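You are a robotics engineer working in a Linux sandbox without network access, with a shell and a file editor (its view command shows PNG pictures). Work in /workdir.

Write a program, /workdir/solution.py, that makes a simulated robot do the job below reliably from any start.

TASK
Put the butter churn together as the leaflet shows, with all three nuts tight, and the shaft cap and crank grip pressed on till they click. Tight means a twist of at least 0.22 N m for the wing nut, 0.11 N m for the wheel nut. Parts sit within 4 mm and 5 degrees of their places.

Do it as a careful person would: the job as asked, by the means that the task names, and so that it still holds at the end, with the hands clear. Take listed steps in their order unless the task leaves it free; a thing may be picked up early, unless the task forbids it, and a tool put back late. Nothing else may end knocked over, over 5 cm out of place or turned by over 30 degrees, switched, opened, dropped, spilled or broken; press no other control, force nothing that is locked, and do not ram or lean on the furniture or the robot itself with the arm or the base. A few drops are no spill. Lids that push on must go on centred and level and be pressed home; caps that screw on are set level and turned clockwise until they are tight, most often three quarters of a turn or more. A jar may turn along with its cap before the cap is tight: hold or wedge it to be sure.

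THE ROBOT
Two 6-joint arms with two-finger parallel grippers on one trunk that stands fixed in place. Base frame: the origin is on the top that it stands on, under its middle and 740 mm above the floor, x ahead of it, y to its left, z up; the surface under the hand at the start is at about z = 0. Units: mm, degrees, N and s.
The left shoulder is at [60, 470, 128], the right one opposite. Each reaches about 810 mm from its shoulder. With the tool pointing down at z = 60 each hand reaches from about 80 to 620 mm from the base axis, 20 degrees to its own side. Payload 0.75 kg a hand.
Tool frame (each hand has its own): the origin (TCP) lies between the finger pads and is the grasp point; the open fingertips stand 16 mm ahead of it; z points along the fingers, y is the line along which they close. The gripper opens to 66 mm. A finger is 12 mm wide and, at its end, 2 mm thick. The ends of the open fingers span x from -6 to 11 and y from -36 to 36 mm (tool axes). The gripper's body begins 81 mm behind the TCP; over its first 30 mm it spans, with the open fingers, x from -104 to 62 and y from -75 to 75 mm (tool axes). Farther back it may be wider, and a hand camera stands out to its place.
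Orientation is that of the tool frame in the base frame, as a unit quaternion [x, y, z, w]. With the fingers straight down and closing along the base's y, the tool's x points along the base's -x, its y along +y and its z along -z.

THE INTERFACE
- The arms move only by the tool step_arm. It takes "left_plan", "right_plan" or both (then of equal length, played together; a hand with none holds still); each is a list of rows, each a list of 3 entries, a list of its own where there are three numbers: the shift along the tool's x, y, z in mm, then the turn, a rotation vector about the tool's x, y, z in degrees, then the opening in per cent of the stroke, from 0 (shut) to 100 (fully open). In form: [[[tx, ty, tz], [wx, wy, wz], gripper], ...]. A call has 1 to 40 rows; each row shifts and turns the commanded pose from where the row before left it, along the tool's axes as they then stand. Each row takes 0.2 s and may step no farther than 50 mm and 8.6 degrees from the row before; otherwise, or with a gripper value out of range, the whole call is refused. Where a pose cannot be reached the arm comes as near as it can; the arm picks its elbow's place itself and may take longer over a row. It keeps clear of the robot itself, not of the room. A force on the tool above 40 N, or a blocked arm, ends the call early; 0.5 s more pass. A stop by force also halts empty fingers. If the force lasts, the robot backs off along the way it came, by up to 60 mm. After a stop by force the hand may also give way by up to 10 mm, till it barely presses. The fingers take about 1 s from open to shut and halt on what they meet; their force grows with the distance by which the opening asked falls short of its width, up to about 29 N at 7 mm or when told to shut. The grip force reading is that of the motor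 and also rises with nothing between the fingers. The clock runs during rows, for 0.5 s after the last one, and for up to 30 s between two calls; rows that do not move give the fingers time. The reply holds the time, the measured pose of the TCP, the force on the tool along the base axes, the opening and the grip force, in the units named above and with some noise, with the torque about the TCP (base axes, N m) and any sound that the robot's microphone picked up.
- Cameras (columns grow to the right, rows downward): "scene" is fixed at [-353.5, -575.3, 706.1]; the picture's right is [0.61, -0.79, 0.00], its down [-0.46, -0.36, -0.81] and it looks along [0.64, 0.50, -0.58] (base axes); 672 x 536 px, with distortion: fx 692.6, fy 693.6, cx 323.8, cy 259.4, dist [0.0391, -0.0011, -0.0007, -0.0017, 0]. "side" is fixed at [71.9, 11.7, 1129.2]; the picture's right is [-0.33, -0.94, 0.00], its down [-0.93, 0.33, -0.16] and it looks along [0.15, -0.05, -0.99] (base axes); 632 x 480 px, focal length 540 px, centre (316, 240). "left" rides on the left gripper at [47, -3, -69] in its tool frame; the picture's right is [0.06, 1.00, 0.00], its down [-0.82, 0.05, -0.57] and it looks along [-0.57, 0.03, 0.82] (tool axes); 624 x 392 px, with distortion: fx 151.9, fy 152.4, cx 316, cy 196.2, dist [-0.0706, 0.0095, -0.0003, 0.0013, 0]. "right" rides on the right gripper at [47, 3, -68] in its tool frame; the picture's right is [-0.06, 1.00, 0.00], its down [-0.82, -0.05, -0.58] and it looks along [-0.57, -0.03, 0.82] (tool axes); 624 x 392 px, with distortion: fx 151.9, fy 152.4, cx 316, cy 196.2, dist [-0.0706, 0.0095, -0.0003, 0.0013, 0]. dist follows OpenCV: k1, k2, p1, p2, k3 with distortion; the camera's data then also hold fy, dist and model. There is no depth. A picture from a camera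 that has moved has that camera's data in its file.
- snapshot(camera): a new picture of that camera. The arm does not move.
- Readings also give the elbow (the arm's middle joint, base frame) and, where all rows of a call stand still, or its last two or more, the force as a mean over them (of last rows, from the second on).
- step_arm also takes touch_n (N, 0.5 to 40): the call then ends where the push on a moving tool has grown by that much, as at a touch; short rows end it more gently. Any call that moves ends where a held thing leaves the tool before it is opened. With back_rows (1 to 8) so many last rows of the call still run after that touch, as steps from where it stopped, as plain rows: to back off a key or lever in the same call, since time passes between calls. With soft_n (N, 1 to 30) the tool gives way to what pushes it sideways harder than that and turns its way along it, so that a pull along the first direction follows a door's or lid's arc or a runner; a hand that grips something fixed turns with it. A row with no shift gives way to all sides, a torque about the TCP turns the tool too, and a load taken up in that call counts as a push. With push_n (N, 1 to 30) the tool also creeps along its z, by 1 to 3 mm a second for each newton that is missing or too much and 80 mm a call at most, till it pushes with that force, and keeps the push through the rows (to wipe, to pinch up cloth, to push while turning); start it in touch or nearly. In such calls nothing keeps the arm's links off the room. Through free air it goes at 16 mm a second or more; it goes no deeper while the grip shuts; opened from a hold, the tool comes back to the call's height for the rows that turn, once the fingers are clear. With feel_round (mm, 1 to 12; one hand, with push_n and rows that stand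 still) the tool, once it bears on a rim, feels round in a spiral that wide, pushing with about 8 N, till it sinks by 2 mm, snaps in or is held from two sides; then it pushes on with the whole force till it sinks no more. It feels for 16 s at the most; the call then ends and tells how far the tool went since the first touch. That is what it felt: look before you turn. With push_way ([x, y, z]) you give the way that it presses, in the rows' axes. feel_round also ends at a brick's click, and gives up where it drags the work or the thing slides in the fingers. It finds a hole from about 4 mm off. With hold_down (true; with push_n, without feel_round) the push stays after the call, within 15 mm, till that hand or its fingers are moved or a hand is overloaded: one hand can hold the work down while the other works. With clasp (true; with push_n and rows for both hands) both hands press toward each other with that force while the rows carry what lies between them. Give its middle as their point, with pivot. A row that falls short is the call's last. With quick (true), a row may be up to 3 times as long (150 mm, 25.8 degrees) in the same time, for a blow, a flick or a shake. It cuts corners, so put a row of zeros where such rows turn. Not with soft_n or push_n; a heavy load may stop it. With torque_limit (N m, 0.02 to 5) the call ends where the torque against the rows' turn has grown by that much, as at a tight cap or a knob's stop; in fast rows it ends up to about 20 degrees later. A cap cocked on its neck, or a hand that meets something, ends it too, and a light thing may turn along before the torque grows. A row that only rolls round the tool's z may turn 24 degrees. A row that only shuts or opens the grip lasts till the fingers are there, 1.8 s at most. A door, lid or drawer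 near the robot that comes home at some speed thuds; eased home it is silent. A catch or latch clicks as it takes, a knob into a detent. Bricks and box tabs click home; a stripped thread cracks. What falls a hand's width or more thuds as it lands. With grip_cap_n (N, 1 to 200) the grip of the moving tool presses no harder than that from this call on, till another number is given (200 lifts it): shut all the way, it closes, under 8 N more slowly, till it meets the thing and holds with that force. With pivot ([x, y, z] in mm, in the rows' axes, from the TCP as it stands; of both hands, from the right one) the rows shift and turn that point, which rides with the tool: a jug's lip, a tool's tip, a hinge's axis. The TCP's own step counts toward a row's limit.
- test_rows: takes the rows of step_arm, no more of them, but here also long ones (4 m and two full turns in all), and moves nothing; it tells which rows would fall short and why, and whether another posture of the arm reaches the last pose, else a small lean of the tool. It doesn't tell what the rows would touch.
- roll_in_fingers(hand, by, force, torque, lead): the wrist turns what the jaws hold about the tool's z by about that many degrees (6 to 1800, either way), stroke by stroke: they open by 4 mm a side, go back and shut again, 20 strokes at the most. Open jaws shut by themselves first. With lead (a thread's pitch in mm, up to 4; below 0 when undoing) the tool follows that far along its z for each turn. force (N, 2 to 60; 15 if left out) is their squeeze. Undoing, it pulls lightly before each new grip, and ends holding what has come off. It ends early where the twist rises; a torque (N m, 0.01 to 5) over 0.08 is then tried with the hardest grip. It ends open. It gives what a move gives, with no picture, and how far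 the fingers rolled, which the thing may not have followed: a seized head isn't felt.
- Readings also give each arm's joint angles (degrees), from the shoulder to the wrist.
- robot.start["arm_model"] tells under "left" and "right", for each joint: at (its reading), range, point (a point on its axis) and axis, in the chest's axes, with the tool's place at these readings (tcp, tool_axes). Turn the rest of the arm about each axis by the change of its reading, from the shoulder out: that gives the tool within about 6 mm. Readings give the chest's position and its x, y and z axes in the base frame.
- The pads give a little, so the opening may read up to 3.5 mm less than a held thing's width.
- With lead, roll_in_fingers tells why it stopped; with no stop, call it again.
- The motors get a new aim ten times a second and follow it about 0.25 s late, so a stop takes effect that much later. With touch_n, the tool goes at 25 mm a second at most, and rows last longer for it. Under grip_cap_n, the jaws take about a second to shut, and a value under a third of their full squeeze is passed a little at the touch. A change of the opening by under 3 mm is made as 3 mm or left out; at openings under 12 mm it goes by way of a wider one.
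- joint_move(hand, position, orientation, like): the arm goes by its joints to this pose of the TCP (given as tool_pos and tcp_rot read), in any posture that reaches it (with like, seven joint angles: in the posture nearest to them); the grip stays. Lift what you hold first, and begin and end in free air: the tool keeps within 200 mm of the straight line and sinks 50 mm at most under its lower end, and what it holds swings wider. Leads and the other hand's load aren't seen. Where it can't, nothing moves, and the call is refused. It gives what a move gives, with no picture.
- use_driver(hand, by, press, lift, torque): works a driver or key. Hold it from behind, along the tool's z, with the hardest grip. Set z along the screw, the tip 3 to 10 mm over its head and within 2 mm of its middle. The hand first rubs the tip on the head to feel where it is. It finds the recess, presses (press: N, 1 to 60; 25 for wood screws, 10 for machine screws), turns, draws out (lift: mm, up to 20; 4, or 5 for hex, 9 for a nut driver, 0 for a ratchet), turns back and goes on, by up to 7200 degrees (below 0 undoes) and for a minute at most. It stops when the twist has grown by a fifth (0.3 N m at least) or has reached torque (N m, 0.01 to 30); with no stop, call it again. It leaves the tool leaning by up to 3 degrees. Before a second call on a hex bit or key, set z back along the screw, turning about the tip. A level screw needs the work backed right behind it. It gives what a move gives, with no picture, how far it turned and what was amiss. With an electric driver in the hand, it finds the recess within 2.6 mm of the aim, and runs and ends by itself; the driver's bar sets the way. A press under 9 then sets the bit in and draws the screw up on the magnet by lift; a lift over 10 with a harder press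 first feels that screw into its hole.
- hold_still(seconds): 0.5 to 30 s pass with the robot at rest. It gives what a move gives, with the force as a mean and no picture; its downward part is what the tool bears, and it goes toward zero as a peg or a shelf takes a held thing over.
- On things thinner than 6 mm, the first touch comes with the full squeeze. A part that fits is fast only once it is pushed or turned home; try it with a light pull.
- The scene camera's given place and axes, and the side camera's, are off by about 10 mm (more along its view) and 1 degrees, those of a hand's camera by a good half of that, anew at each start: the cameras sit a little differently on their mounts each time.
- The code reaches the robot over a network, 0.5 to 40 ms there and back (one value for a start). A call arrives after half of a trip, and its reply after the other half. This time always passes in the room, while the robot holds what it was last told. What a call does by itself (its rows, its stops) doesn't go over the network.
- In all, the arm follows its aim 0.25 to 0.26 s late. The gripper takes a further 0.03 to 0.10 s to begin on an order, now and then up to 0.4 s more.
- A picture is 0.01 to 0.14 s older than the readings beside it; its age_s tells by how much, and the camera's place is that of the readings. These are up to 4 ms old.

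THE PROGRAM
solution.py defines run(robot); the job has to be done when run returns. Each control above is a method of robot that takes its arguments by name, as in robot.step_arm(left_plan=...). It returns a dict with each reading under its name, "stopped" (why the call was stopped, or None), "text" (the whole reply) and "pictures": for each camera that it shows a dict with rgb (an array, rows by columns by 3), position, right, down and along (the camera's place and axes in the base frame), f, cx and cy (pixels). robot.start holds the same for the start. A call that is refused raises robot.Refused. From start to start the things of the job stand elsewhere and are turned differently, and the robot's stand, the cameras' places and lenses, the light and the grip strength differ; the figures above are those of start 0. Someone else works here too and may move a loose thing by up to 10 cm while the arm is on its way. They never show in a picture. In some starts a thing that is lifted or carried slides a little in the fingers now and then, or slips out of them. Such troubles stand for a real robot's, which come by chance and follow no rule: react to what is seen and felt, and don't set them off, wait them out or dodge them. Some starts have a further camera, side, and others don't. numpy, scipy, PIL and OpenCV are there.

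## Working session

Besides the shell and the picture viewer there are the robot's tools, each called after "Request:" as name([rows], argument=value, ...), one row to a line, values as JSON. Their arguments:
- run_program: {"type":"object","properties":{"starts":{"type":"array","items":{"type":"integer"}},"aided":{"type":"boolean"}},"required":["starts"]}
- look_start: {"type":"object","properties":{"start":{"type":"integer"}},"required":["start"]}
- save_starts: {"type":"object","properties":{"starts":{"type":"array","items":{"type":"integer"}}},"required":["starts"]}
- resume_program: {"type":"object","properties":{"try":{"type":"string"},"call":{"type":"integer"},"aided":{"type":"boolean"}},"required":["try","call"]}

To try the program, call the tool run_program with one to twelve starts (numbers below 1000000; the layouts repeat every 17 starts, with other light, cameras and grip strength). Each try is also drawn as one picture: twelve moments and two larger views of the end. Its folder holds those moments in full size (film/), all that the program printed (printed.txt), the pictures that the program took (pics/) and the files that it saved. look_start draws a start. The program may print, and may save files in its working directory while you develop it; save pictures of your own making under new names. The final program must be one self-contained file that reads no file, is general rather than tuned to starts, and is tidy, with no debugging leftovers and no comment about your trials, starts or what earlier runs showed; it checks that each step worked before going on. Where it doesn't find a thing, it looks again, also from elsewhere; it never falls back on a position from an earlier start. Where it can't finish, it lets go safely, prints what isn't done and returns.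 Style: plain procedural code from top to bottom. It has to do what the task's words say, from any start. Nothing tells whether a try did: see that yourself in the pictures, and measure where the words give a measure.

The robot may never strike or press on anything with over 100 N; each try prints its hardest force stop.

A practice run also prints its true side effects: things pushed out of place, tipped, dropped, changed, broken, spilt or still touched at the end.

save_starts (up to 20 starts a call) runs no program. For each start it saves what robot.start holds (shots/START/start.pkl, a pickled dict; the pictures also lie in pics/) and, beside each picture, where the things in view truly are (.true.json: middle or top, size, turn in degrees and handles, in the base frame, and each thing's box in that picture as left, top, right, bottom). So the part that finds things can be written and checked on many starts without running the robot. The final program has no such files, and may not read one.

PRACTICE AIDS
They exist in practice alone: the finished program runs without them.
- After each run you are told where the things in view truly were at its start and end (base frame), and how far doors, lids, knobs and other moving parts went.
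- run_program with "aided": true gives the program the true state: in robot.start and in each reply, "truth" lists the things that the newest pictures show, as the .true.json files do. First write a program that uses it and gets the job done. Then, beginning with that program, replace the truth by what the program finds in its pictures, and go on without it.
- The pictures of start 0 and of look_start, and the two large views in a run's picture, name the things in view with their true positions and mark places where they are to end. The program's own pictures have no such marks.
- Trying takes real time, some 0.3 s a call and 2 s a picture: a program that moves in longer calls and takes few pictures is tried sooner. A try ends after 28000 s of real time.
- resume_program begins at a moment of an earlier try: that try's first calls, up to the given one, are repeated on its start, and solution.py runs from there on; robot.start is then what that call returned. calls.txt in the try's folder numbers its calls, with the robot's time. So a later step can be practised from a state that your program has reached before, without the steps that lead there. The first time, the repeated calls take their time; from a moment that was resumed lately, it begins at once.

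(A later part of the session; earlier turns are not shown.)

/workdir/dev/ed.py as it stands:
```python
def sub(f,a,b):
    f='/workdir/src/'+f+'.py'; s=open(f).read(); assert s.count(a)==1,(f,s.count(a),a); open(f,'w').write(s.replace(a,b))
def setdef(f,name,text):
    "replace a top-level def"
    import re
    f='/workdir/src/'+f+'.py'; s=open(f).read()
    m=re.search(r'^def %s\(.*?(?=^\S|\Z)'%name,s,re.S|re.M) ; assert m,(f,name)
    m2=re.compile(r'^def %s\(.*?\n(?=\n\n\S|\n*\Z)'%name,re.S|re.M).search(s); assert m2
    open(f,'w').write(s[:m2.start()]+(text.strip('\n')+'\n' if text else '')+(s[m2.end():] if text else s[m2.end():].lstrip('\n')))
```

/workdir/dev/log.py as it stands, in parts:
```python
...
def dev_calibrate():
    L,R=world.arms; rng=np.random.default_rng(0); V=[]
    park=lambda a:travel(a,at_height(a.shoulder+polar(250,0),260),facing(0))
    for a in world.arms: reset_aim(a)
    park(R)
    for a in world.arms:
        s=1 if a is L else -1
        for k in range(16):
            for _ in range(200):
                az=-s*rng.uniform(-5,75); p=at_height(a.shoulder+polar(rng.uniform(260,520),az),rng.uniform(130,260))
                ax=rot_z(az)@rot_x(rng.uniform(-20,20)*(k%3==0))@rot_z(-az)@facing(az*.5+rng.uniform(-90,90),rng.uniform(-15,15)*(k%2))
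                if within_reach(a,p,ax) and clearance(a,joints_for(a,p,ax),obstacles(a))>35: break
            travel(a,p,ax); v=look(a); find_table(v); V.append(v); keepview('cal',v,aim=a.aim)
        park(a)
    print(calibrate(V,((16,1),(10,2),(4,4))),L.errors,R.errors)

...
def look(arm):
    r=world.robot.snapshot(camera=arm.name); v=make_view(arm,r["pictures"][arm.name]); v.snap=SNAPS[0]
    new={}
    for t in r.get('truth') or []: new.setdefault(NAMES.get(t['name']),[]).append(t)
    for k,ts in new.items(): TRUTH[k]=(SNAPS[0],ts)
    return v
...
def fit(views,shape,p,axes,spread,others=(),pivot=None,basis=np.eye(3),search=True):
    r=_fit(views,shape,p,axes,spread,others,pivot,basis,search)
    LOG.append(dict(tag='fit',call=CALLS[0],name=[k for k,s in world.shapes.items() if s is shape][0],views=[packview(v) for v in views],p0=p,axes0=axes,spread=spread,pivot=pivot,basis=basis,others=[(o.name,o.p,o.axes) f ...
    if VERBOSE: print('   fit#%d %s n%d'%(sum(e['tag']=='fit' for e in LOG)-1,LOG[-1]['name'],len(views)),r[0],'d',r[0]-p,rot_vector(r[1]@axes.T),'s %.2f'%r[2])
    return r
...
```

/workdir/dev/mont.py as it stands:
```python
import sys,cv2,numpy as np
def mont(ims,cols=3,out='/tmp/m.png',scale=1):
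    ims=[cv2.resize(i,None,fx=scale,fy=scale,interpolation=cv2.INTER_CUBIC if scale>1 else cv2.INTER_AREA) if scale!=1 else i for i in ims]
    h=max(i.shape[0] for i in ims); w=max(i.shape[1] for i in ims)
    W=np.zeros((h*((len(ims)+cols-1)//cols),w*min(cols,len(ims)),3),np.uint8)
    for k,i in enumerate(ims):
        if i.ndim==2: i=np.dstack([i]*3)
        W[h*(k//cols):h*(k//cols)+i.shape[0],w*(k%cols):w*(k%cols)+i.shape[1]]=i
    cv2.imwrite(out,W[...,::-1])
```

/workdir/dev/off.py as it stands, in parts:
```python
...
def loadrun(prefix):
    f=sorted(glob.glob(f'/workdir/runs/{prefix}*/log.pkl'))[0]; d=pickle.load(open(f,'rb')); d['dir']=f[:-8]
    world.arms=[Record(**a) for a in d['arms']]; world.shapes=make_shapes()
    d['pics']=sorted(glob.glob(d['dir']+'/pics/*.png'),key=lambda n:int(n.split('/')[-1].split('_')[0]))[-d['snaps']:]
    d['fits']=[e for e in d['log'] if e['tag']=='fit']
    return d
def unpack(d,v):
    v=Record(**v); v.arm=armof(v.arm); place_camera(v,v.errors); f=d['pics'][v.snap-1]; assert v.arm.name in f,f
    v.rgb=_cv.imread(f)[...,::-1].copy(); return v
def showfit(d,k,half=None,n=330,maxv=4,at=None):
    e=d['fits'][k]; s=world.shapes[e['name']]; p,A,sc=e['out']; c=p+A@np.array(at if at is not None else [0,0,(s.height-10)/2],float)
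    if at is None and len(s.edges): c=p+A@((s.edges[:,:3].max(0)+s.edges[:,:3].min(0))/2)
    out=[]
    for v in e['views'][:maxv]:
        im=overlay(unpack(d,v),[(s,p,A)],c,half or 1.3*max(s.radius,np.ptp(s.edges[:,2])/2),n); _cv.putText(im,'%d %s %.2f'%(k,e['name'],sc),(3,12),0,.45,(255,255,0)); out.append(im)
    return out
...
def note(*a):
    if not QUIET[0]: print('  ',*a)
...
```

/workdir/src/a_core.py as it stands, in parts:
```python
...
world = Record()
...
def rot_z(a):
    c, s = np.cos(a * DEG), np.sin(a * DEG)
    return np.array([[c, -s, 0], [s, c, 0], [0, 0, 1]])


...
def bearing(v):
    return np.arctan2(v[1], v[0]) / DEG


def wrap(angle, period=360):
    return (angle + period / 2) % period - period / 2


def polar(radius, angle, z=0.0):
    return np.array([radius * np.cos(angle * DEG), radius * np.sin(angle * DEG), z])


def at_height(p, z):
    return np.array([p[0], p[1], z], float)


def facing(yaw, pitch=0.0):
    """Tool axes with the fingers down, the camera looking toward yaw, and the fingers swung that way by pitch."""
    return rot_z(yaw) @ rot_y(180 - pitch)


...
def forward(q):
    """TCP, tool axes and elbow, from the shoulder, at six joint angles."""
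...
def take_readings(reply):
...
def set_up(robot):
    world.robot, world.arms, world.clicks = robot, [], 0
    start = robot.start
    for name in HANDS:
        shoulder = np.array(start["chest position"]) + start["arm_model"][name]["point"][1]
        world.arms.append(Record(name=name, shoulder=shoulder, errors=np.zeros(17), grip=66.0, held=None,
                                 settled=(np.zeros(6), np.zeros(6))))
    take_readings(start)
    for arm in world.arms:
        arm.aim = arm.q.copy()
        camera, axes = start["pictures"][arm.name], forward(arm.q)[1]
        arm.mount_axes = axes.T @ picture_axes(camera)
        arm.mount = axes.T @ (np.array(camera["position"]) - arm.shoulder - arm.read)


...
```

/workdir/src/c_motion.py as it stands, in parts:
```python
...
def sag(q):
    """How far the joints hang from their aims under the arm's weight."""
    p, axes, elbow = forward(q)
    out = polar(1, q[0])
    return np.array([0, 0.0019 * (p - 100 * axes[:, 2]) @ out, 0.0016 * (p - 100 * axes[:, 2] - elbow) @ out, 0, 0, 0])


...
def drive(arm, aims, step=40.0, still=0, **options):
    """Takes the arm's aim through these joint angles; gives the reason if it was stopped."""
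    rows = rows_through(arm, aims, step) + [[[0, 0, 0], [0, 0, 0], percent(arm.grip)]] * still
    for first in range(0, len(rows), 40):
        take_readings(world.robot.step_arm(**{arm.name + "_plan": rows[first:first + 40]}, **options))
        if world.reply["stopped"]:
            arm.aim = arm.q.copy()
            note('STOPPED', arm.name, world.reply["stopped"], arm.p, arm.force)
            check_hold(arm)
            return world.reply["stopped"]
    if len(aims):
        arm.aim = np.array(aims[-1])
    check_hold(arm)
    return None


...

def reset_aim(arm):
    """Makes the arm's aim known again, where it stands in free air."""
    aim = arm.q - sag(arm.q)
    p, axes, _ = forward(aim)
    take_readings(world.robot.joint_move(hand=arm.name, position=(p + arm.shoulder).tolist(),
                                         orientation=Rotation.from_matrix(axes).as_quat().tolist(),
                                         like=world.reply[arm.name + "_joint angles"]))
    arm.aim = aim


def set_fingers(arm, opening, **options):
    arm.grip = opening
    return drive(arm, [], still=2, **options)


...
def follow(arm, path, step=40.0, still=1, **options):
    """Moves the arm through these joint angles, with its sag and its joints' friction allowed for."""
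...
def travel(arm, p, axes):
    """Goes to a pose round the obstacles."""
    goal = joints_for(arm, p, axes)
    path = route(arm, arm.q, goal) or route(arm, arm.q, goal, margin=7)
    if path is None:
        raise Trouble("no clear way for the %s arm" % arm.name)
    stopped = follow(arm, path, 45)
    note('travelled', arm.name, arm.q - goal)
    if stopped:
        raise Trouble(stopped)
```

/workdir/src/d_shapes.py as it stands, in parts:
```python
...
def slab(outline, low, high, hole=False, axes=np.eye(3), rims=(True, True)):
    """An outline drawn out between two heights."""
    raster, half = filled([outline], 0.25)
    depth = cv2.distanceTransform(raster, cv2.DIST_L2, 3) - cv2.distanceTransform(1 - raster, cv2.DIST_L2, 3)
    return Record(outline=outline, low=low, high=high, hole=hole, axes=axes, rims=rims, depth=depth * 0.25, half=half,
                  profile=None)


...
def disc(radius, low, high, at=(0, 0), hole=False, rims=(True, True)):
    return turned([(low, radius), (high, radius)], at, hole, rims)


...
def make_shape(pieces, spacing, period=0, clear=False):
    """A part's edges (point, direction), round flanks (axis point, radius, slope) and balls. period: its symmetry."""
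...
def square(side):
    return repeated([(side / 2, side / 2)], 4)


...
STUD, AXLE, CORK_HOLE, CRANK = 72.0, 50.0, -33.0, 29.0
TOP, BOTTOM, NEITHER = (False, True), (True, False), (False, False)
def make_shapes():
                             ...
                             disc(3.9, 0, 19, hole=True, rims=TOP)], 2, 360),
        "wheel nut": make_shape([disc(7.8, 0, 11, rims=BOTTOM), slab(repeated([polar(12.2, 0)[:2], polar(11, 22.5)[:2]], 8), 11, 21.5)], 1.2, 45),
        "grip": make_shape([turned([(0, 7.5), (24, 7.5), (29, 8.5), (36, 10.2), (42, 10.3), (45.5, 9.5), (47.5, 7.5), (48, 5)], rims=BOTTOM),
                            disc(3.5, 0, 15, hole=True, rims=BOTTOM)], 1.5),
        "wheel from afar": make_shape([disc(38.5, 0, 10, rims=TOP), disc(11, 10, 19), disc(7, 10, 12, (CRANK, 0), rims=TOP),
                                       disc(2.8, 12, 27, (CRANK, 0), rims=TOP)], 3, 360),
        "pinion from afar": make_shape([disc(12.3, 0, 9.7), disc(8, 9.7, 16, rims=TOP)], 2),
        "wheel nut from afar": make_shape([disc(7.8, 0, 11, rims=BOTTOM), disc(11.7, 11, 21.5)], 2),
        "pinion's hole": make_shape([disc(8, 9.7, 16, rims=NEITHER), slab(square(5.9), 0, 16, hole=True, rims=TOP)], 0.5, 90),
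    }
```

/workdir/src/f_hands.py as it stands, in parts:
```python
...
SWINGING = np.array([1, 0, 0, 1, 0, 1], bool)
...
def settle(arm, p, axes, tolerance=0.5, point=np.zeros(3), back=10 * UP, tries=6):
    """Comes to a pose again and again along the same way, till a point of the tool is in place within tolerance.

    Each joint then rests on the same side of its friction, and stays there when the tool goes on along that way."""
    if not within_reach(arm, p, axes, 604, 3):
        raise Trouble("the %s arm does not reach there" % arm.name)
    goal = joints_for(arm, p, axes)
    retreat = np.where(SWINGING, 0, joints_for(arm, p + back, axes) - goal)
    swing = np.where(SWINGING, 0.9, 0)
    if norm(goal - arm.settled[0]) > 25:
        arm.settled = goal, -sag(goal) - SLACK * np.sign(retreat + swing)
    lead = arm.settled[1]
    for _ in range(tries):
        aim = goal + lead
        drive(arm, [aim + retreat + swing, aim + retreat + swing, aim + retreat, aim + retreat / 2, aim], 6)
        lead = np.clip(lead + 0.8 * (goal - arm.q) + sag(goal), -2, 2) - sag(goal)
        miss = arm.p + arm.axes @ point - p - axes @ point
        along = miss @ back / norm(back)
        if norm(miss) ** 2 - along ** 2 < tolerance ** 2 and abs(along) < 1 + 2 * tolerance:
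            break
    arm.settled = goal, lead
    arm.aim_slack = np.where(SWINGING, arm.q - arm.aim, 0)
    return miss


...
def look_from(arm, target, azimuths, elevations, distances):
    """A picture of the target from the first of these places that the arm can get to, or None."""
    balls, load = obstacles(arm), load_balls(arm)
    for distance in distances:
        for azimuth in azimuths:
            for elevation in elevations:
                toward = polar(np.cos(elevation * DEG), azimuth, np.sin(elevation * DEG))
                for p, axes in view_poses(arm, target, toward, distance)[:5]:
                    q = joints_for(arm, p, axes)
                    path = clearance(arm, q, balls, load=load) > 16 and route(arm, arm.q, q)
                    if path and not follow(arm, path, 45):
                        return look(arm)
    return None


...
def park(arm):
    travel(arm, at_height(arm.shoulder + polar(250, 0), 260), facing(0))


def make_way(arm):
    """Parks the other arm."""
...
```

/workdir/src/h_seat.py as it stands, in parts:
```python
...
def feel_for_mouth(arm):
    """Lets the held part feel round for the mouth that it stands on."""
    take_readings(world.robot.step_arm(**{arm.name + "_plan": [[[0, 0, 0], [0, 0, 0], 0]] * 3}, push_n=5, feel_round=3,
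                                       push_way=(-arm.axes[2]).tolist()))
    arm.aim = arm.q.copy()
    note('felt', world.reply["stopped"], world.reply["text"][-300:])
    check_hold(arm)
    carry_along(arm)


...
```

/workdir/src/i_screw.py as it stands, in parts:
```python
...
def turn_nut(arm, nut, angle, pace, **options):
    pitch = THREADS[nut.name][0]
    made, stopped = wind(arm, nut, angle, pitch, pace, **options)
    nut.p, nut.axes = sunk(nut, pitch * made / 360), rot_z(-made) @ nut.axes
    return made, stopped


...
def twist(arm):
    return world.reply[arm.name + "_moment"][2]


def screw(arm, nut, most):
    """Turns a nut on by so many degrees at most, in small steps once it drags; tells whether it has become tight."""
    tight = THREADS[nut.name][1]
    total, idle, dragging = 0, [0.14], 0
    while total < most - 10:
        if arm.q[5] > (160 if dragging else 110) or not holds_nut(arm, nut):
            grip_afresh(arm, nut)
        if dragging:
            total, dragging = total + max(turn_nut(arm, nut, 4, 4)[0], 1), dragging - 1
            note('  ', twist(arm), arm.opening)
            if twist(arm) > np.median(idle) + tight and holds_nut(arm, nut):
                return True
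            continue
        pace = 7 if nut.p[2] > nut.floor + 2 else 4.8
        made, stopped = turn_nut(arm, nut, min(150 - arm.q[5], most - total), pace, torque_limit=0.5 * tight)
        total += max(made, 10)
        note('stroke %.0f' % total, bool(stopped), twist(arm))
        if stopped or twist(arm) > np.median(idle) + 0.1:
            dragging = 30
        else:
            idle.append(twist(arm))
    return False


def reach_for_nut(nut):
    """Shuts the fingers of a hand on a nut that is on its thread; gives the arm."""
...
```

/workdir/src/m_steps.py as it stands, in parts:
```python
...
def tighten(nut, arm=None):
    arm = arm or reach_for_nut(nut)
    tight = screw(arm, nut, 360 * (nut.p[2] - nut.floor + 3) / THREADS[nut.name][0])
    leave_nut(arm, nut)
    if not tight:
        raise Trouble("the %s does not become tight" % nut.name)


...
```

```bash
cd /workdir; cat runs/039_start18/printed.txt; grep -v "travelled\|afresh\|stroke\|hold \|hover" runs/039_start18/notes.txt | cut -c1-190 | head -120
```

```text
DONE clock 2372 cpu 26 real 1222
701|0 ===== 10 tightening the first wing nut clock 1488 cpu 1
712|1    0.27 14.7
713|1    0.27 14.7
714|1    0.3 14.7
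723|2    0.17 14.9
724|2    0.15 14.7
725|2    0.1 14.6
726|2    0.04 14.2
727|2    0.06 14.1
728|2    0.22 14.1
729|2    0.23 14.1
730|2    0.28 14.1
731|2    0.29 14.1
732|2    0.3 14.1
733|2    0.3 14.1
734|2    0.32 14.1
735|2    0.33 14.1
736|2    0.27 14.1
737|2    0.28 14.1
738|2    0.28 14.1
739|2    0.24 14.2
740|2    0.31 14.4
741|2    0.3 14.6
742|2    0.33 14.6
743|2    0.33 14.6
744|2    0.42 14.7
745|2    0.4 14.7
746|2    0.38 14.7
747|2    0.38 14.7
748|2    0.44 14.7
749|2    0.43 14.7
750|2 STOPPED left stopped in row 4 (left hand): the torque grew by the amount asked; the commanded pose is now the measured one [320.46  13.82 156.54] [ 1.5 -3.3  3.8]
751|2    1.42 15.8
754|2 [cp s11 call 754 clock 1570 real 694]
754|2 ===== 11 the cork clock 1570 cpu 2
758|4 examine cork 2 [320.14 232.62   0.  ] [0. 0. 1.] 0.0 0.76 <at(319,228) z0.0 y67.0 t0>
767|6 at grasp [1.24 0.04 0.56] 0.83 opening 24.3 26
773|8   slid? [1.85 0.46 0.32] [-0.77  5.37 -0.11] 0.57 <rel(2,-30) z152.0 y21.0 t1>
774|8 gauge [-1.78  0.09  0.  ] miss [0.29 0.13 1.51] <rel(2,-30) z152.0 y21.0 t1>
775|8 entered [-1.91 -0.25  0.11] [ 3.3 -1.7 13.6]
779|9   slid? [-0.11 -0.18 -0.76] [ 0.19 -0.49  0.01] 0.61 <rel(3,-30) z147.0 y22.0 t1>
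782|9 gauge [-1.84  0.08  0.  ] miss [ 0.03  0.37 -0.06] <rel(3,-30) z147.0 y22.0 t1>
783|9 entered [-2.28  1.56 -7.65] [ 4.6 -4.6  3.9]
784|9 down [-2.24  2.2  -0.77] [ 4.5 -3.4  8.6]
795|9 press [ 0.38  0.35 -0.57] [ 3.6 -2.6 12.2] 0
796|9 press [ 0.48  0.25 -0.57] [ 3.9 -3.4 15.1] 0
797|9 press [ 0.48  0.25 -0.57] [ 2.2 -0.6 15.8] 0
798|9 press [ 0.48  0.35 -0.57] [ 0.4  0.8 18.4] 0
799|9 press [ 0.48  0.35 -0.67] [ 2.5 -3.6 24.1] 0
800|9 press [ 0.38  0.35 -0.67] [ 1.9 -2.4 25.7] 0
808|12 churn lid 3 [-1.32  0.22  0.  ] -1.92 0.60
808|12 shaft [ 1.99 -1.04 16.5 ] [-0.01  0.    1.  ] -11.98 0.33 <rel(1,0) z17.0 y-107.0 t0>
808|12 seated? cork home [-0.54 -0.26 -1.36] 0.57 high [-0.57 -0.02 -1.5 ] 0.57 tilt 0.5 <rel(-0,-33) z127.0 y21.0 t0>
808|12 [cp s12 call 808 clock 1659 real 739]
808|12 ===== 12 the pinion clock 1659 cpu 4
812|14 plain, fine 0.46 0.42
812|14 examine pinion 2 [298.54 319.68   0.  ] [0. 0. 1.] 106.44 0.46 <at(298,315) z0.0 y106.0 t0>
816|16 square 4 [0.7  0.28 0.49 0.5  0.28] 106.04 <at(298,315) z0.0 y106.0 t0>
826|18 at grasp [ 1.4  -0.32  1.59] 0.45 opening 27.0 26.5
838|20 gauge [-0.42  0.83  0.  ] miss [-0.63 -1.03  1.05] <rel(0,0) z192.0 y77.0 t2>
839|20 entered [-1.56 -0.25 -7.14] [ 4.9 -7.2  4.4]
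840|20 down [-1.16 -0.7  16.12] [ 2.4 -1.8 15.3]
849|23 churn lid 3 [0.16 0.38 0.  ] -0.01 0.54
849|23 shaft [ 1.67 -0.9  16.5 ] [-0.04  0.01  1.  ] -26.54 0.06 <rel(0,0) z17.0 y-107.0 t0>
849|23 seated? pinion home [ 3.25 -1.02 -0.21] 0.36 high [ 3.24 -1.09 -0.17] 0.36 tilt 0.2 <rel(-1,1) z151.0 y68.0 t0>
849|23 [cp s13 call 849 clock 1729 real 777]
849|23 ===== 13 the cap clock 1729 cpu 8
853|25 examine cap 2 [218.54 279.95   0.  ] [0. 0. 1.] 0.0 0.60 <at(217,277) z0.0 y0.0 t0>
862|27 at grasp [-0.24 -1.07  1.03] 0.84 opening 15.0 16
864|28   slid? [-0.83  0.56  2.23] [-0.99 -3.61  0.01] 0.61 <rel(-183,-111) z34.0 y-1.0 t1>
871|29 gauge [-0.38  0.41  0.  ] miss [ 0.12 -0.11  1.41] <rel(-1,-4) z188.0 y30.0 t4>
872|29 entered [-0.53 -0.59 -2.56] [ 5.4 -6.6  7.4]
878|30 gauge [-0.53  0.19  0.  ] miss [ 0.1   0.41 -1.51] <rel(-2,-3) z191.0 y30.0 t3>
879|30 entered [-0.22 -0.05 -2.76] [ 3.8 -6.   9.9]
880|30 felt stopped in row 3 (left hand): it sank and bears again, or is held from two sides; the commanded pose is now the measured one 0.0]
the left tool went since the first touch: [4.3, -2.1, -6.5]
chest position: [0.2, -0.0, 127.9]
chest axes: [[1.0, 0.0, 0.0], [0.0, 1.0, 0.0], [0.0, 0.0, 1.0]]
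heard: snap
stopped in row 3 (left hand): it sank and bears again, or is held from two sides; the commanded pose is now the measured one
880|30 after feeling [ 4.39 -2.09 -9.36] [ 3.3 -4.   4.1]
881|30 down [ 4.14 -1.99 -2.86] [ 4.1 -4.   3.3]
890|33 churn lid 3 [-0.11 -0.36  0.  ] -0.07 0.60
890|33 shaft [ 1.73 -1.05 16.5 ] [-0.03 -0.    1.  ] -25.63 0.12 <rel(0,0) z17.0 y-107.0 t0>
890|33 pinion 70.78 0.23 <rel(0,0) z151.0 y71.0 t0>
890|33 seated? cap home [ 2.53  0.48 -0.38] 0.60 high [ 2.87  0.51 -0.29] 0.62 tilt 0.4 <rel(0,0) z168.0 y31.0 t0>
890|33 [cp s14 call 890 clock 1798 real 822]
890|33 ===== 14 the spacer clock 1798 cpu 12
895|35 examine spacer 2 [ 328.98 -401.34    0.  ] [0. 0. 1.] 0.0 0.77 <at(322,-406) z0.0 y-164.0 t0>
904|37 at grasp [-0.02 -1.89 -0.27] 0.60 opening 16.8 19
910|39   slid? [-0.23  0.    1.3 ] [ 0.71  0.76 -0.  ] 0.72 <rel(-2,50) z183.0 y96.0 t1>
916|39 gauge [ 0.21 -0.07  0.  ] miss [0.24 0.15 5.06] <rel(-2,50) z183.0 y96.0 t1>
917|39 entered [  1.29  -0.44 -15.86] [10.2 15.5  3.4]
918|39 down [ 1.86 -0.99  2.02] [ 7.5 12.4  4.3]
928|42 churn lid 3 [-0.3   0.63  0.  ] 0.08 0.46
928|42 pinion 70.81 0.44 <rel(0,0) z151.0 y71.0 t0>
928|42 seated? spacer home [ 1.14 -0.84 -0.25] 0.69 high [ 1.4  -0.75 -0.11] 0.69 tilt 0.4 <rel(0,51) z139.0 y95.0 t0>
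928|42 [cp s15 call 928 clock 1875 real 860]
928|42 ===== 15 the wheel clock 1875 cpu 14
933|44 plain, fine 0.37 0.19
933|44 examine wheel 2 [ 399.13 -260.13    0.  ] [0. 0. 1.] -156.13 0.37 <at(392,-261) z0.0 y-150.0 t0>
941|46 at grasp [-0.08 -0.01 -0.28] 0.65 opening 19.5 22
943|47   slid? [-2.27  0.48  2.74] [ 3.81 -0.74 -6.29] 0.69 <rel(341,88) z21.0 y-143.0 t0>
954|48 gauge [ 0.42 -0.79  0.  ] miss [-0.57 -0.43 -3.04] <rel(-1,50) z182.0 y93.0 t0>
955|48 entered [ 0.83 -0.78 -9.03] [ 8.8 15.6  2.8]
956|48 down [ 1.68 -1.38  0.01] [ 9.7 16.3  3.5]
966|51 churn lid 3 [-0.28 -0.29  0.  ] 0.24 0.33
966|51 pinion 70.78 0.43 <rel(0,0) z151.0 y71.0 t0>
966|51 seated? wheel home [-0.59 -0.45  0.11] 0.25 high [-0.22 -0.69  0.86] 0.27 tilt 0.6 <rel(0,51) z151.0 y92.0 t0>
966|51 [cp s16 call 966 clock 1955 real 906]
966|51 ===== 16 the wheel nut clock 1955 cpu 18
971|53 plain, fine 0.42 0.47
971|53 examine wheel nut 2 [ 495.62 -249.37    0.  ] [0. 0. 1.] 13.86 0.47 <at(490,-255) z0.0 y15.0 t0>
971|53 shift wheel nut right 0 0 [ 495.62 -249.37    0.  ] -> [220. -60.   0.] [0. 0. 1.]
980|55 at grasp [ 1.23 -0.8   1.03] 0.57 opening 22.2 22.6
982|56   slid? [ 1.41  0.48 -0.09] [-0.49  6.78 -1.39] 0.59 <rel(329,184) z25.0 y15.0 t1>
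986|57 set down [-0.04 -0.37 -0.01] [0.3 0.6 8.8]
990|58 rests [218.74 -60.16   0.  ] 0.45 <at(216,-62) z0.0 y82.0 t0>
994|60 plain, fine 0.48 0.52
994|60 examine wheel nut 2 [219.58 -59.85   0.  ] [0. 0. 1.] 81.81 0.52 <at(216,-62) z0.0 y82.0 t0>
```

View /workdir/runs/039_start18/film.png

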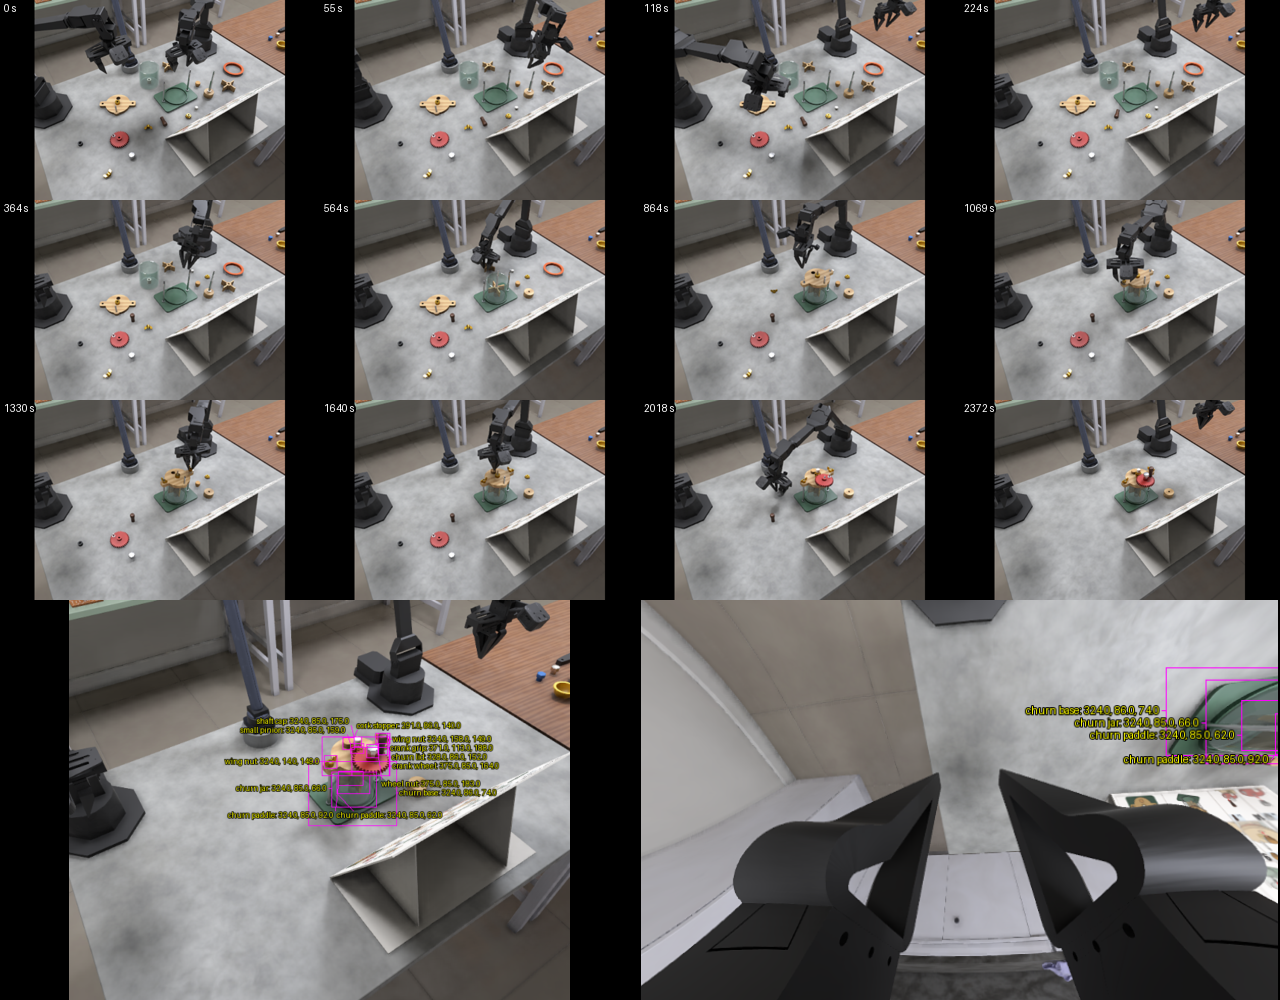

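```bash
cd /workdir; grep -v "travelled\|afresh\|stroke\|hold \|hover" runs/039_start18/notes.txt | cut -c1-190 | tail -n +121; grep "travelled" runs/039_start18/notes.txt | cut -c1-100; grep "afresh\|stroke" runs/039_start18/notes.txt | cut -c1-150 | head -5
```

```text
1005|62 at grasp [ 1.09 -1.42  3.72] 0.58 opening 22.2 22.6
1011|64   slid? [-4.05 -0.53  2.56] [-0.09 -5.31  1.73] 0.52 <rel(-1,51) z195.0 y-105.0 t0>
1017|64 gauge [-0.11  0.58  0.  ] miss [-0.   -1.3  -5.52] <rel(-1,51) z195.0 y-105.0 t0>
1018|64 entered [ 0.39 -0.   -6.22] [ 8.8 -9.3  5.8]
1018|64 down [ 0.39 -0.    5.78] [ 8.8 -9.3  5.8]
1063|71 STOPPED left stopped in row 12 (left hand): the torque grew by the amount asked; the commanded pose is now the measured one [374.27  90.21 196.63] [ 5.1 -5.3  6.2]
1064|71    0.35 22.2
1073|74 churn lid 3 [3.06 2.15 0.  ] 2.15 0.53
1073|74 plain, fine 0.27 0.18
1073|74 seated? wheel nut home [0.81 0.68 0.23] 0.48 high [0.29 1.06 0.62] 0.49 tilt 0.7 <rel(1,51) z172.0 y-103.0 t0>
1073|74 [cp s17 call 1073 clock 2256 real 1160]
1073|74 ===== 17 the grip clock 2256 cpu 22
1078|76 examine grip 2 [ 339.36 -162.2     0.  ] [0. 0. 1.] 176.42 0.86 <at(335,-166) z0.0 y81.0 t0>
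1078|76 shift grip right 0 0 [ 339.36 -162.2     0.  ] -> [220. -60.   0.] [0. 0. 1.]
1085|78 at grasp [ 0.71 -1.3   0.19] 0.84 opening 19.4 20.6
1091|80 set down [ 0.54 -1.52 -0.09] [-1.3 -0.3  8. ]
1095|81 rests [219.84 -62.03   0.  ] 0.84 <at(216,-65) z0.0 y124.0 t0>
1099|83 examine grip 2 [219.89 -62.38   0.  ] [0. 0. 1.] -140.0 0.92 <at(216,-65) z0.0 y124.0 t0>
1110|85 at grasp [ 2.87 -1.06  1.05] 0.73 opening 19.4 20.6
1116|87   slid? [ 0.86  0.51 -2.9 ] [-1.47 -0.58  0.01] 0.67 <rel(-27,46) z193.0 y129.0 t2>
1118|87 gauge [0.23 0.73 0.  ] miss [-0.16 -0.32 -0.6 ] <rel(-27,46) z193.0 y129.0 t2>
1119|87 entered [ 0.19 -0.5  -8.55] [ 6.3 -7.   4.2]
1120|87 down [0.08 0.08 0.4 ] [ 7.4 -6.2  8. ]
1128|87 press [-0.51 -0.46  0.23] [ 2.8 -2.7  7. ] 1
1129|87 press [-1.11 -0.77 -0.65] [ 5.9 -4.7 11.9] 1
1130|87 press [-1.11 -0.68 -0.96] [ 5.1 -4.  16. ] 1
1131|87 press [-1.32  0.21 -1.23] [ 1.1  0.8 14.3] 2
1139|90 churn lid 3 [0.01 0.21 0.  ] 0.03 0.58
1139|90 plain, fine 0.22 0.17
1139|90 seated? grip home [0.75 0.94 0.37] 0.69 high [0.55 0.59 1.04] 0.72 tilt 0.4 <rel(-27,47) z164.0 y130.0 t0>
1139|90 [cp s18 call 1139 clock 2366 real 1220]
703|0 travelled left [-0.17 -0.75 -1.38  0.31  0.35 -0.7 ]
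760|4 travelled left [ 0.25 -0.45 -1.11 -0.82  0.36  1.33]
770|7 travelled left [ 0.12 -1.33 -0.64  0.    0.08  0.79]
789|9 travelled left [ 0.07 -0.43 -0.76  0.36  0.03  0.6 ]
818|16 travelled left [ 0.42 -0.1  -0.94 -0.97 -0.02  1.62]
829|19 travelled left [-0.22 -1.04 -0.24  0.23 -0.17  0.67]
855|25 travelled left [ 0.23 -0.41 -0.71 -0.22 -0.26  0.68]
865|28 travelled left [ 0.01 -0.75 -1.02 -0.32  0.12  0.49]
891|33 travelled left [ 1.25 -1.19  0.56 -1.31 -0.19  1.14]
897|35 travelled right [-0.07  0.24 -0.57 -0.05  0.4  -0.12]
907|38 travelled right [ 0.26  2.06 -4.9   0.06  2.54  0.18]
922|39 travelled right [ 0.63 -0.2  -0.57 -0.39  0.47  0.53]
929|42 travelled left [ 1.21 -0.74  0.58 -1.42 -0.54  1.09]
935|44 travelled right [ 0.27  0.13 -0.33  0.02  0.35  0.1 ]
945|47 travelled right [ 0.19  0.49 -1.27 -0.13  0.18 -0.14]
960|48 travelled right [ 0.36  0.21 -0.7  -0.29  0.39  0.06]
967|51 travelled left [ 1.02 -0.82  0.09 -1.42  0.12  0.9 ]
973|53 travelled right [ 0.11  0.12 -0.43 -0.05  0.76 -0.05]
983|56 travelled right [-0.13  0.04 -0.19 -0.03  0.08 -0.19]
995|60 travelled right [-0.03  0.15 -0.47 -0.18  0.43 -0.19]
997|60 travelled left [-0.41 -0.13 -0.03  0.24 -0.18  0.04]
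1008|63 travelled left [-0.15 -0.44 -0.29 -0.03 -0.01  0.01]
1074|74 travelled left [ 1.35 -1.66  0.9  -1.64 -0.19  0.41]
1080|76 travelled right [ 0.1  -0.2   0.09 -0.44  0.34  0.04]
1088|79 travelled right [-0.09 -0.44  0.31 -0.15  0.03 -0.17]
1100|83 travelled right [-0.11 -0.15 -0.19 -0.31  0.08 -0.61]
1102|83 travelled left [-0.14  1.22 -3.26  0.62  1.25 -0.55]
1113|86 travelled left [ 0.06 -0.8   0.1  -0.2  -0.3  -1.04]
1125|87 travelled left [ 0.07 -0.81  0.11 -0.16 -0.39 -0.78]
1140|90 travelled left [ 1.04 -1.57  1.08 -1.51 -0.46  0.11]
1141|90 travelled right [-0.21  0.12 -0.37 -0.08 -0.01 -0.34]
709|1 afresh 14.9 -76.5 [ 2.73  0.45 19.48] 0.64 [324.26  16.46 139.  ] <rel(72,0) z140.0 y-166.0 t0; rel(-72,1) z139.0 y-157.0 t0>
711|1 stroke 225 False 0.29
722|2 afresh 14.9 -54.9 [ 3.89  0.49 17.82] 0.53 [322.82  16.43 139.  ] <rel(72,1) z139.0 y-7.0 t0; rel(-72,0) z139.0 y-158.0 t0>
750|2 stroke 353 True 0.37
1020|64 stroke 300 False 0.11
```

```bash
cd /workdir; cat > dev/t42.py <<'E'
exec(open('/workdir/dev/off.py').read())
d=loadrun('039_start18'); ims=[]
ks=[k for k,e in enumerate(d['fits']) if e['name']=='shaft' and e['spread'][5]==30]
print(ks)
for k in ks[:2]: ims+=showfit(d,k,22,330,3,[0,0,146])
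ks=[k for k,e in enumerate(d['fits']) if e['name']=='wheel']
for k in (ks[0],ks[-1]): ims+=showfit(d,k,55,330,3)
mont(ims,3)
E
python3 dev/t42.py
```

```text
[44, 68, 95]
```

View /tmp/m.png

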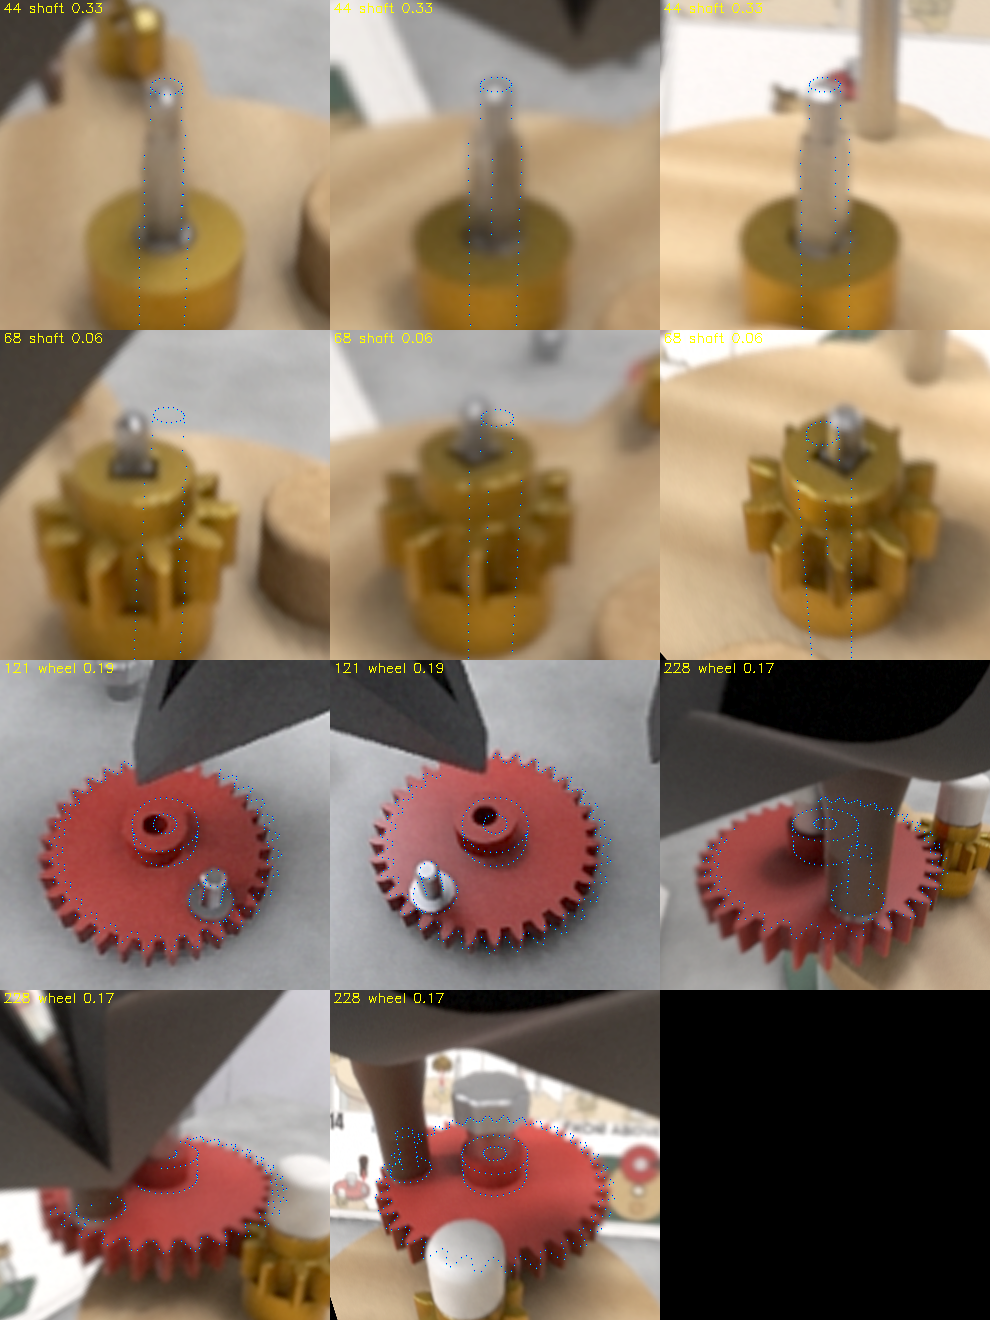

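```bash
cd /workdir; python3 - <<'E'
exec(open('/workdir/dev/ed.py').read())
sub('i_screw','''            total, dragging = total + max(turn_nut(arm, nut, 4, 4)[0], 1), dragging - 1
''','''            total += max(turn_nut(arm, nut, 4, 4)[0], 1)
            dragging = 15 if twist(arm) > np.median(idle) + 0.1 else dragging - 1
''')
sub('i_screw','''            dragging = 30
''','''            dragging = 15
''')
sub('m_steps','''    arm = arm or reach_for_nut(nut)
    tight =''','''    arm, world.churn_seen = arm or reach_for_nut(nut), False
    tight =''')
sub('c_motion','''            arm.aim = arm.q.copy()
            note('STOPPED\'''','''            arm.aim, arm.aim_known = arm.q.copy(), False
            note('STOPPED\'''')
sub('h_seat','''    arm.aim = arm.q.copy()
    note('felt', world.reply["stopped"], world.reply["text"][-300:])''','''    arm.aim, arm.aim_known = arm.q.copy(), False
    note('felt', world.reply["stopped"])''')
setdef('c_motion','reset_aim','''
def reset_aim(arm):
    """Makes the arm's aim known again, if it stands in free air; a stop leaves it known only roughly."""
    aim = arm.q - sag(arm.q)
    p, axes, _ = forward(aim)
    try:
        take_readings(world.robot.joint_move(hand=arm.name, position=(p + arm.shoulder).tolist(),
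                                             orientation=Rotation.from_matrix(axes).as_quat().tolist(),
                                             like=world.reply[arm.name + "_joint angles"]))
    except world.robot.Refused as refusal:
        note('REFUSED', refusal)
        return
    arm.aim, arm.aim_known = aim, not world.reply["stopped"]
''')
sub('c_motion','''    stopped = follow(arm, path, 45)
    note('travelled\'''','''    stopped = follow(arm, path, 45)
    note('travelled\'''')
sub('f_hands','''                    if path and not follow(arm, path, 45):
                        return look(arm)''','''                    if path and not follow(arm, path, 45):
                        if not arm.aim_known:
                            reset_aim(arm)
                        return look(arm)''')
sub('f_hands','''sag(goal), -2, 2)''','''sag(goal), -5, 5)''')
sub('f_hands','''    arm.aim_slack = np.where(SWINGING, arm.q - arm.aim, 0)
''','')
sub('f_hands','''    travel(arm, at_height(arm.shoulder + polar(250, 0), 260), facing(0))
''','''    travel(arm, at_height(arm.shoulder + polar(250, 0), 260), facing(0))
    if not arm.aim_known:
        reset_aim(arm)
''')
sub('a_core','''settled=(np.zeros(6), np.zeros(6))))''','''aim_known=False, settled=(np.zeros(6), np.zeros(6))))''')
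sub('d_shapes','''        "pinion's hole":''','''        "crank pin": make_shape([disc(7, 10, 12, (CRANK, 0), rims=TOP), disc(2.8, 12, 27, (CRANK, 0), rims=TOP)], 1, 360),
        "shaft's top": make_shape([slab(square(5), 136, 151, rims=NEITHER), disc(2, 152, 158, rims=TOP)], 1, 90),
        "pinion's hole":''')
E
grep -n aim_slack src/*.py; cat > dev/t43.py <<'E'
exec(open('/workdir/dev/off.py').read())
for r in ('038_start18','038_start20','039_start18'):
    d=loadrun(r); s=world.shapes["shaft's top"]
    for k,e in enumerate(d['fits']):
        if e['name']=='shaft' and e['spread'][5]==30 and any(o[0]=='lid' and o[1][2]>100 for o in e['others']):
            V=[unpack(d,v) for v in e['views']]; lid=[o for o in e['others'] if o[0]=='lid'][0]
            p=at_height(lid[1],16.5); out=fit(V,s,p,rot_z(20),[0.6,0.6,0,0,0,45],())
            print(r,k,out[0]-p,wrap(bearing(out[1][:,0]),90).round(1),round(out[2],2),np.array([fit(V,s,out[0],rot_z(a),[0.2,0.2,0,0,0,.3],search=False)[2] for a in range(-45,45,10)]))
E
python3 dev/t43.py; grep "seated? paddle\|seated? shaft" runs/038_start{18,20,36}/notes.txt | cut -c1-250
```

```text
038_start18 139 [ 0.18 -0.52  0.  ] -17.3 0.49 [0.23 0.29 0.39 0.47 0.38 0.34 0.31 0.23 0.22]
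038_start18 163 [-0.13 -0.68  0.  ] -17.9 0.5 [0.23 0.27 0.4  0.47 0.39 0.35 0.3  0.23 0.25]
038_start18 189 [ 0.02 -0.41  0.  ] -11.9 0.39 [0.27 0.3  0.36 0.39 0.37 0.32 0.31 0.33 0.3 ]
038_start20 140 [ 0.93 -0.43  0.  ] -11.3 0.47 [0.25 0.28 0.34 0.46 0.46 0.34 0.15 0.09 0.14]
038_start20 176 [0.34 0.46 0.  ] -7.3 0.45 [0.29 0.34 0.33 0.42 0.4  0.31 0.22 0.12 0.19]
038_start20 198 [0.53 0.52 0.  ] -6.7 0.47 [0.29 0.33 0.32 0.44 0.45 0.3  0.22 0.15 0.21]
038_start20 220 [ 0.66 -0.33  0.  ] -10.8 0.47 [0.24 0.3  0.36 0.46 0.48 0.34 0.16 0.07 0.12]
038_start20 242 [0.69 0.89 0.  ] -2.5 0.55 [0.4  0.42 0.44 0.53 0.56 0.51 0.42 0.33 0.37]
039_start18 44 [-0.1  -0.27  0.  ] -12.3 0.36 [0.25 0.28 0.33 0.36 0.35 0.32 0.3  0.3  0.29]
039_start18 68 [-0.15  0.3   0.  ] 5.3 -0.04 [-0.06 -0.06 -0.07 -0.07 -0.06 -0.04 -0.07 -0.07 -0.07]
039_start18 95 [0.01 0.37 0.  ] 3.7 -0.13 [-0.15 -0.15 -0.16 -0.14 -0.14 -0.13 -0.14 -0.15 -0.16]
runs/038_start18/notes.txt:250|87 seated? shaft home [ 0.33 -1.03  0.86] 0.41 high [ 0.32 -0.97  5.25] 0.37 tilt 0.2 <rel(1,1) z17.0 y-105.0 t0>
runs/038_start18/notes.txt:283|96 seated? paddle home [-0.67 -0.23  0.88] 0.63 high [-0.71 -0.22  0.99] 0.63 tilt 0.4 <rel(1,1) z47.0 y-15.0 t0; at(120,182) z0.0 y112.0 t0>
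runs/038_start18/notes.txt:317|105 seated? paddle home [-0.16  0.4   0.81] 0.56 high [-0.16  0.39  0.85] 0.56 tilt 0.2 <rel(1,1) z47.0 y-15.0 t0; rel(-0,1) z77.0 y165.0 t0>
runs/038_start20/notes.txt:226|77 seated? shaft home [-0.4  -0.31  0.66] 0.43 high [-0.46 -0.2   1.74] 0.43 tilt 0.2 <rel(-1,1) z17.0 y-106.0 t0>
runs/038_start20/notes.txt:260|86 seated? paddle home [-0.65 -0.2   0.76] 0.60 high [-0.65 -0.23  0.83] 0.60 tilt 0.5 <at(385,270) z0.0 y-170.0 t0; rel(-1,1) z47.0 y164.0 t0>
runs/038_start20/notes.txt:295|95 seated? paddle home [-0.25  0.25  0.79] 0.55 high [-0.41  0.2   0.93] 0.55 tilt 0.3 <rel(0,0) z77.0 y163.0 t0; rel(-1,1) z47.0 y163.0 t0>
runs/038_start36/notes.txt:256|97 seated? shaft home [-1.29 -0.59  0.14] 0.34 high [-1.2  -0.64  6.84] 0.36 tilt 1.2 <rel(1,-1) z17.0 y-55.0 t0>
runs/038_start36/notes.txt:294|106 seated? paddle home [-0.54  1.6   1.18] 0.61 high [-0.57  1.54  1.48] 0.62 tilt 0.5 <at(91,231) z0.0 y51.0 t0; rel(1,-2) z47.0 y125.0 t0>
runs/038_start36/notes.txt:331|115 seated? paddle home [-0.13  1.87  1.23] 0.57 high [-0.16  1.8   1.52] 0.58 tilt 0.3 <rel(1,-2) z77.0 y-54.0 t0; rel(1,-2) z47.0 y125.0 t0>
```

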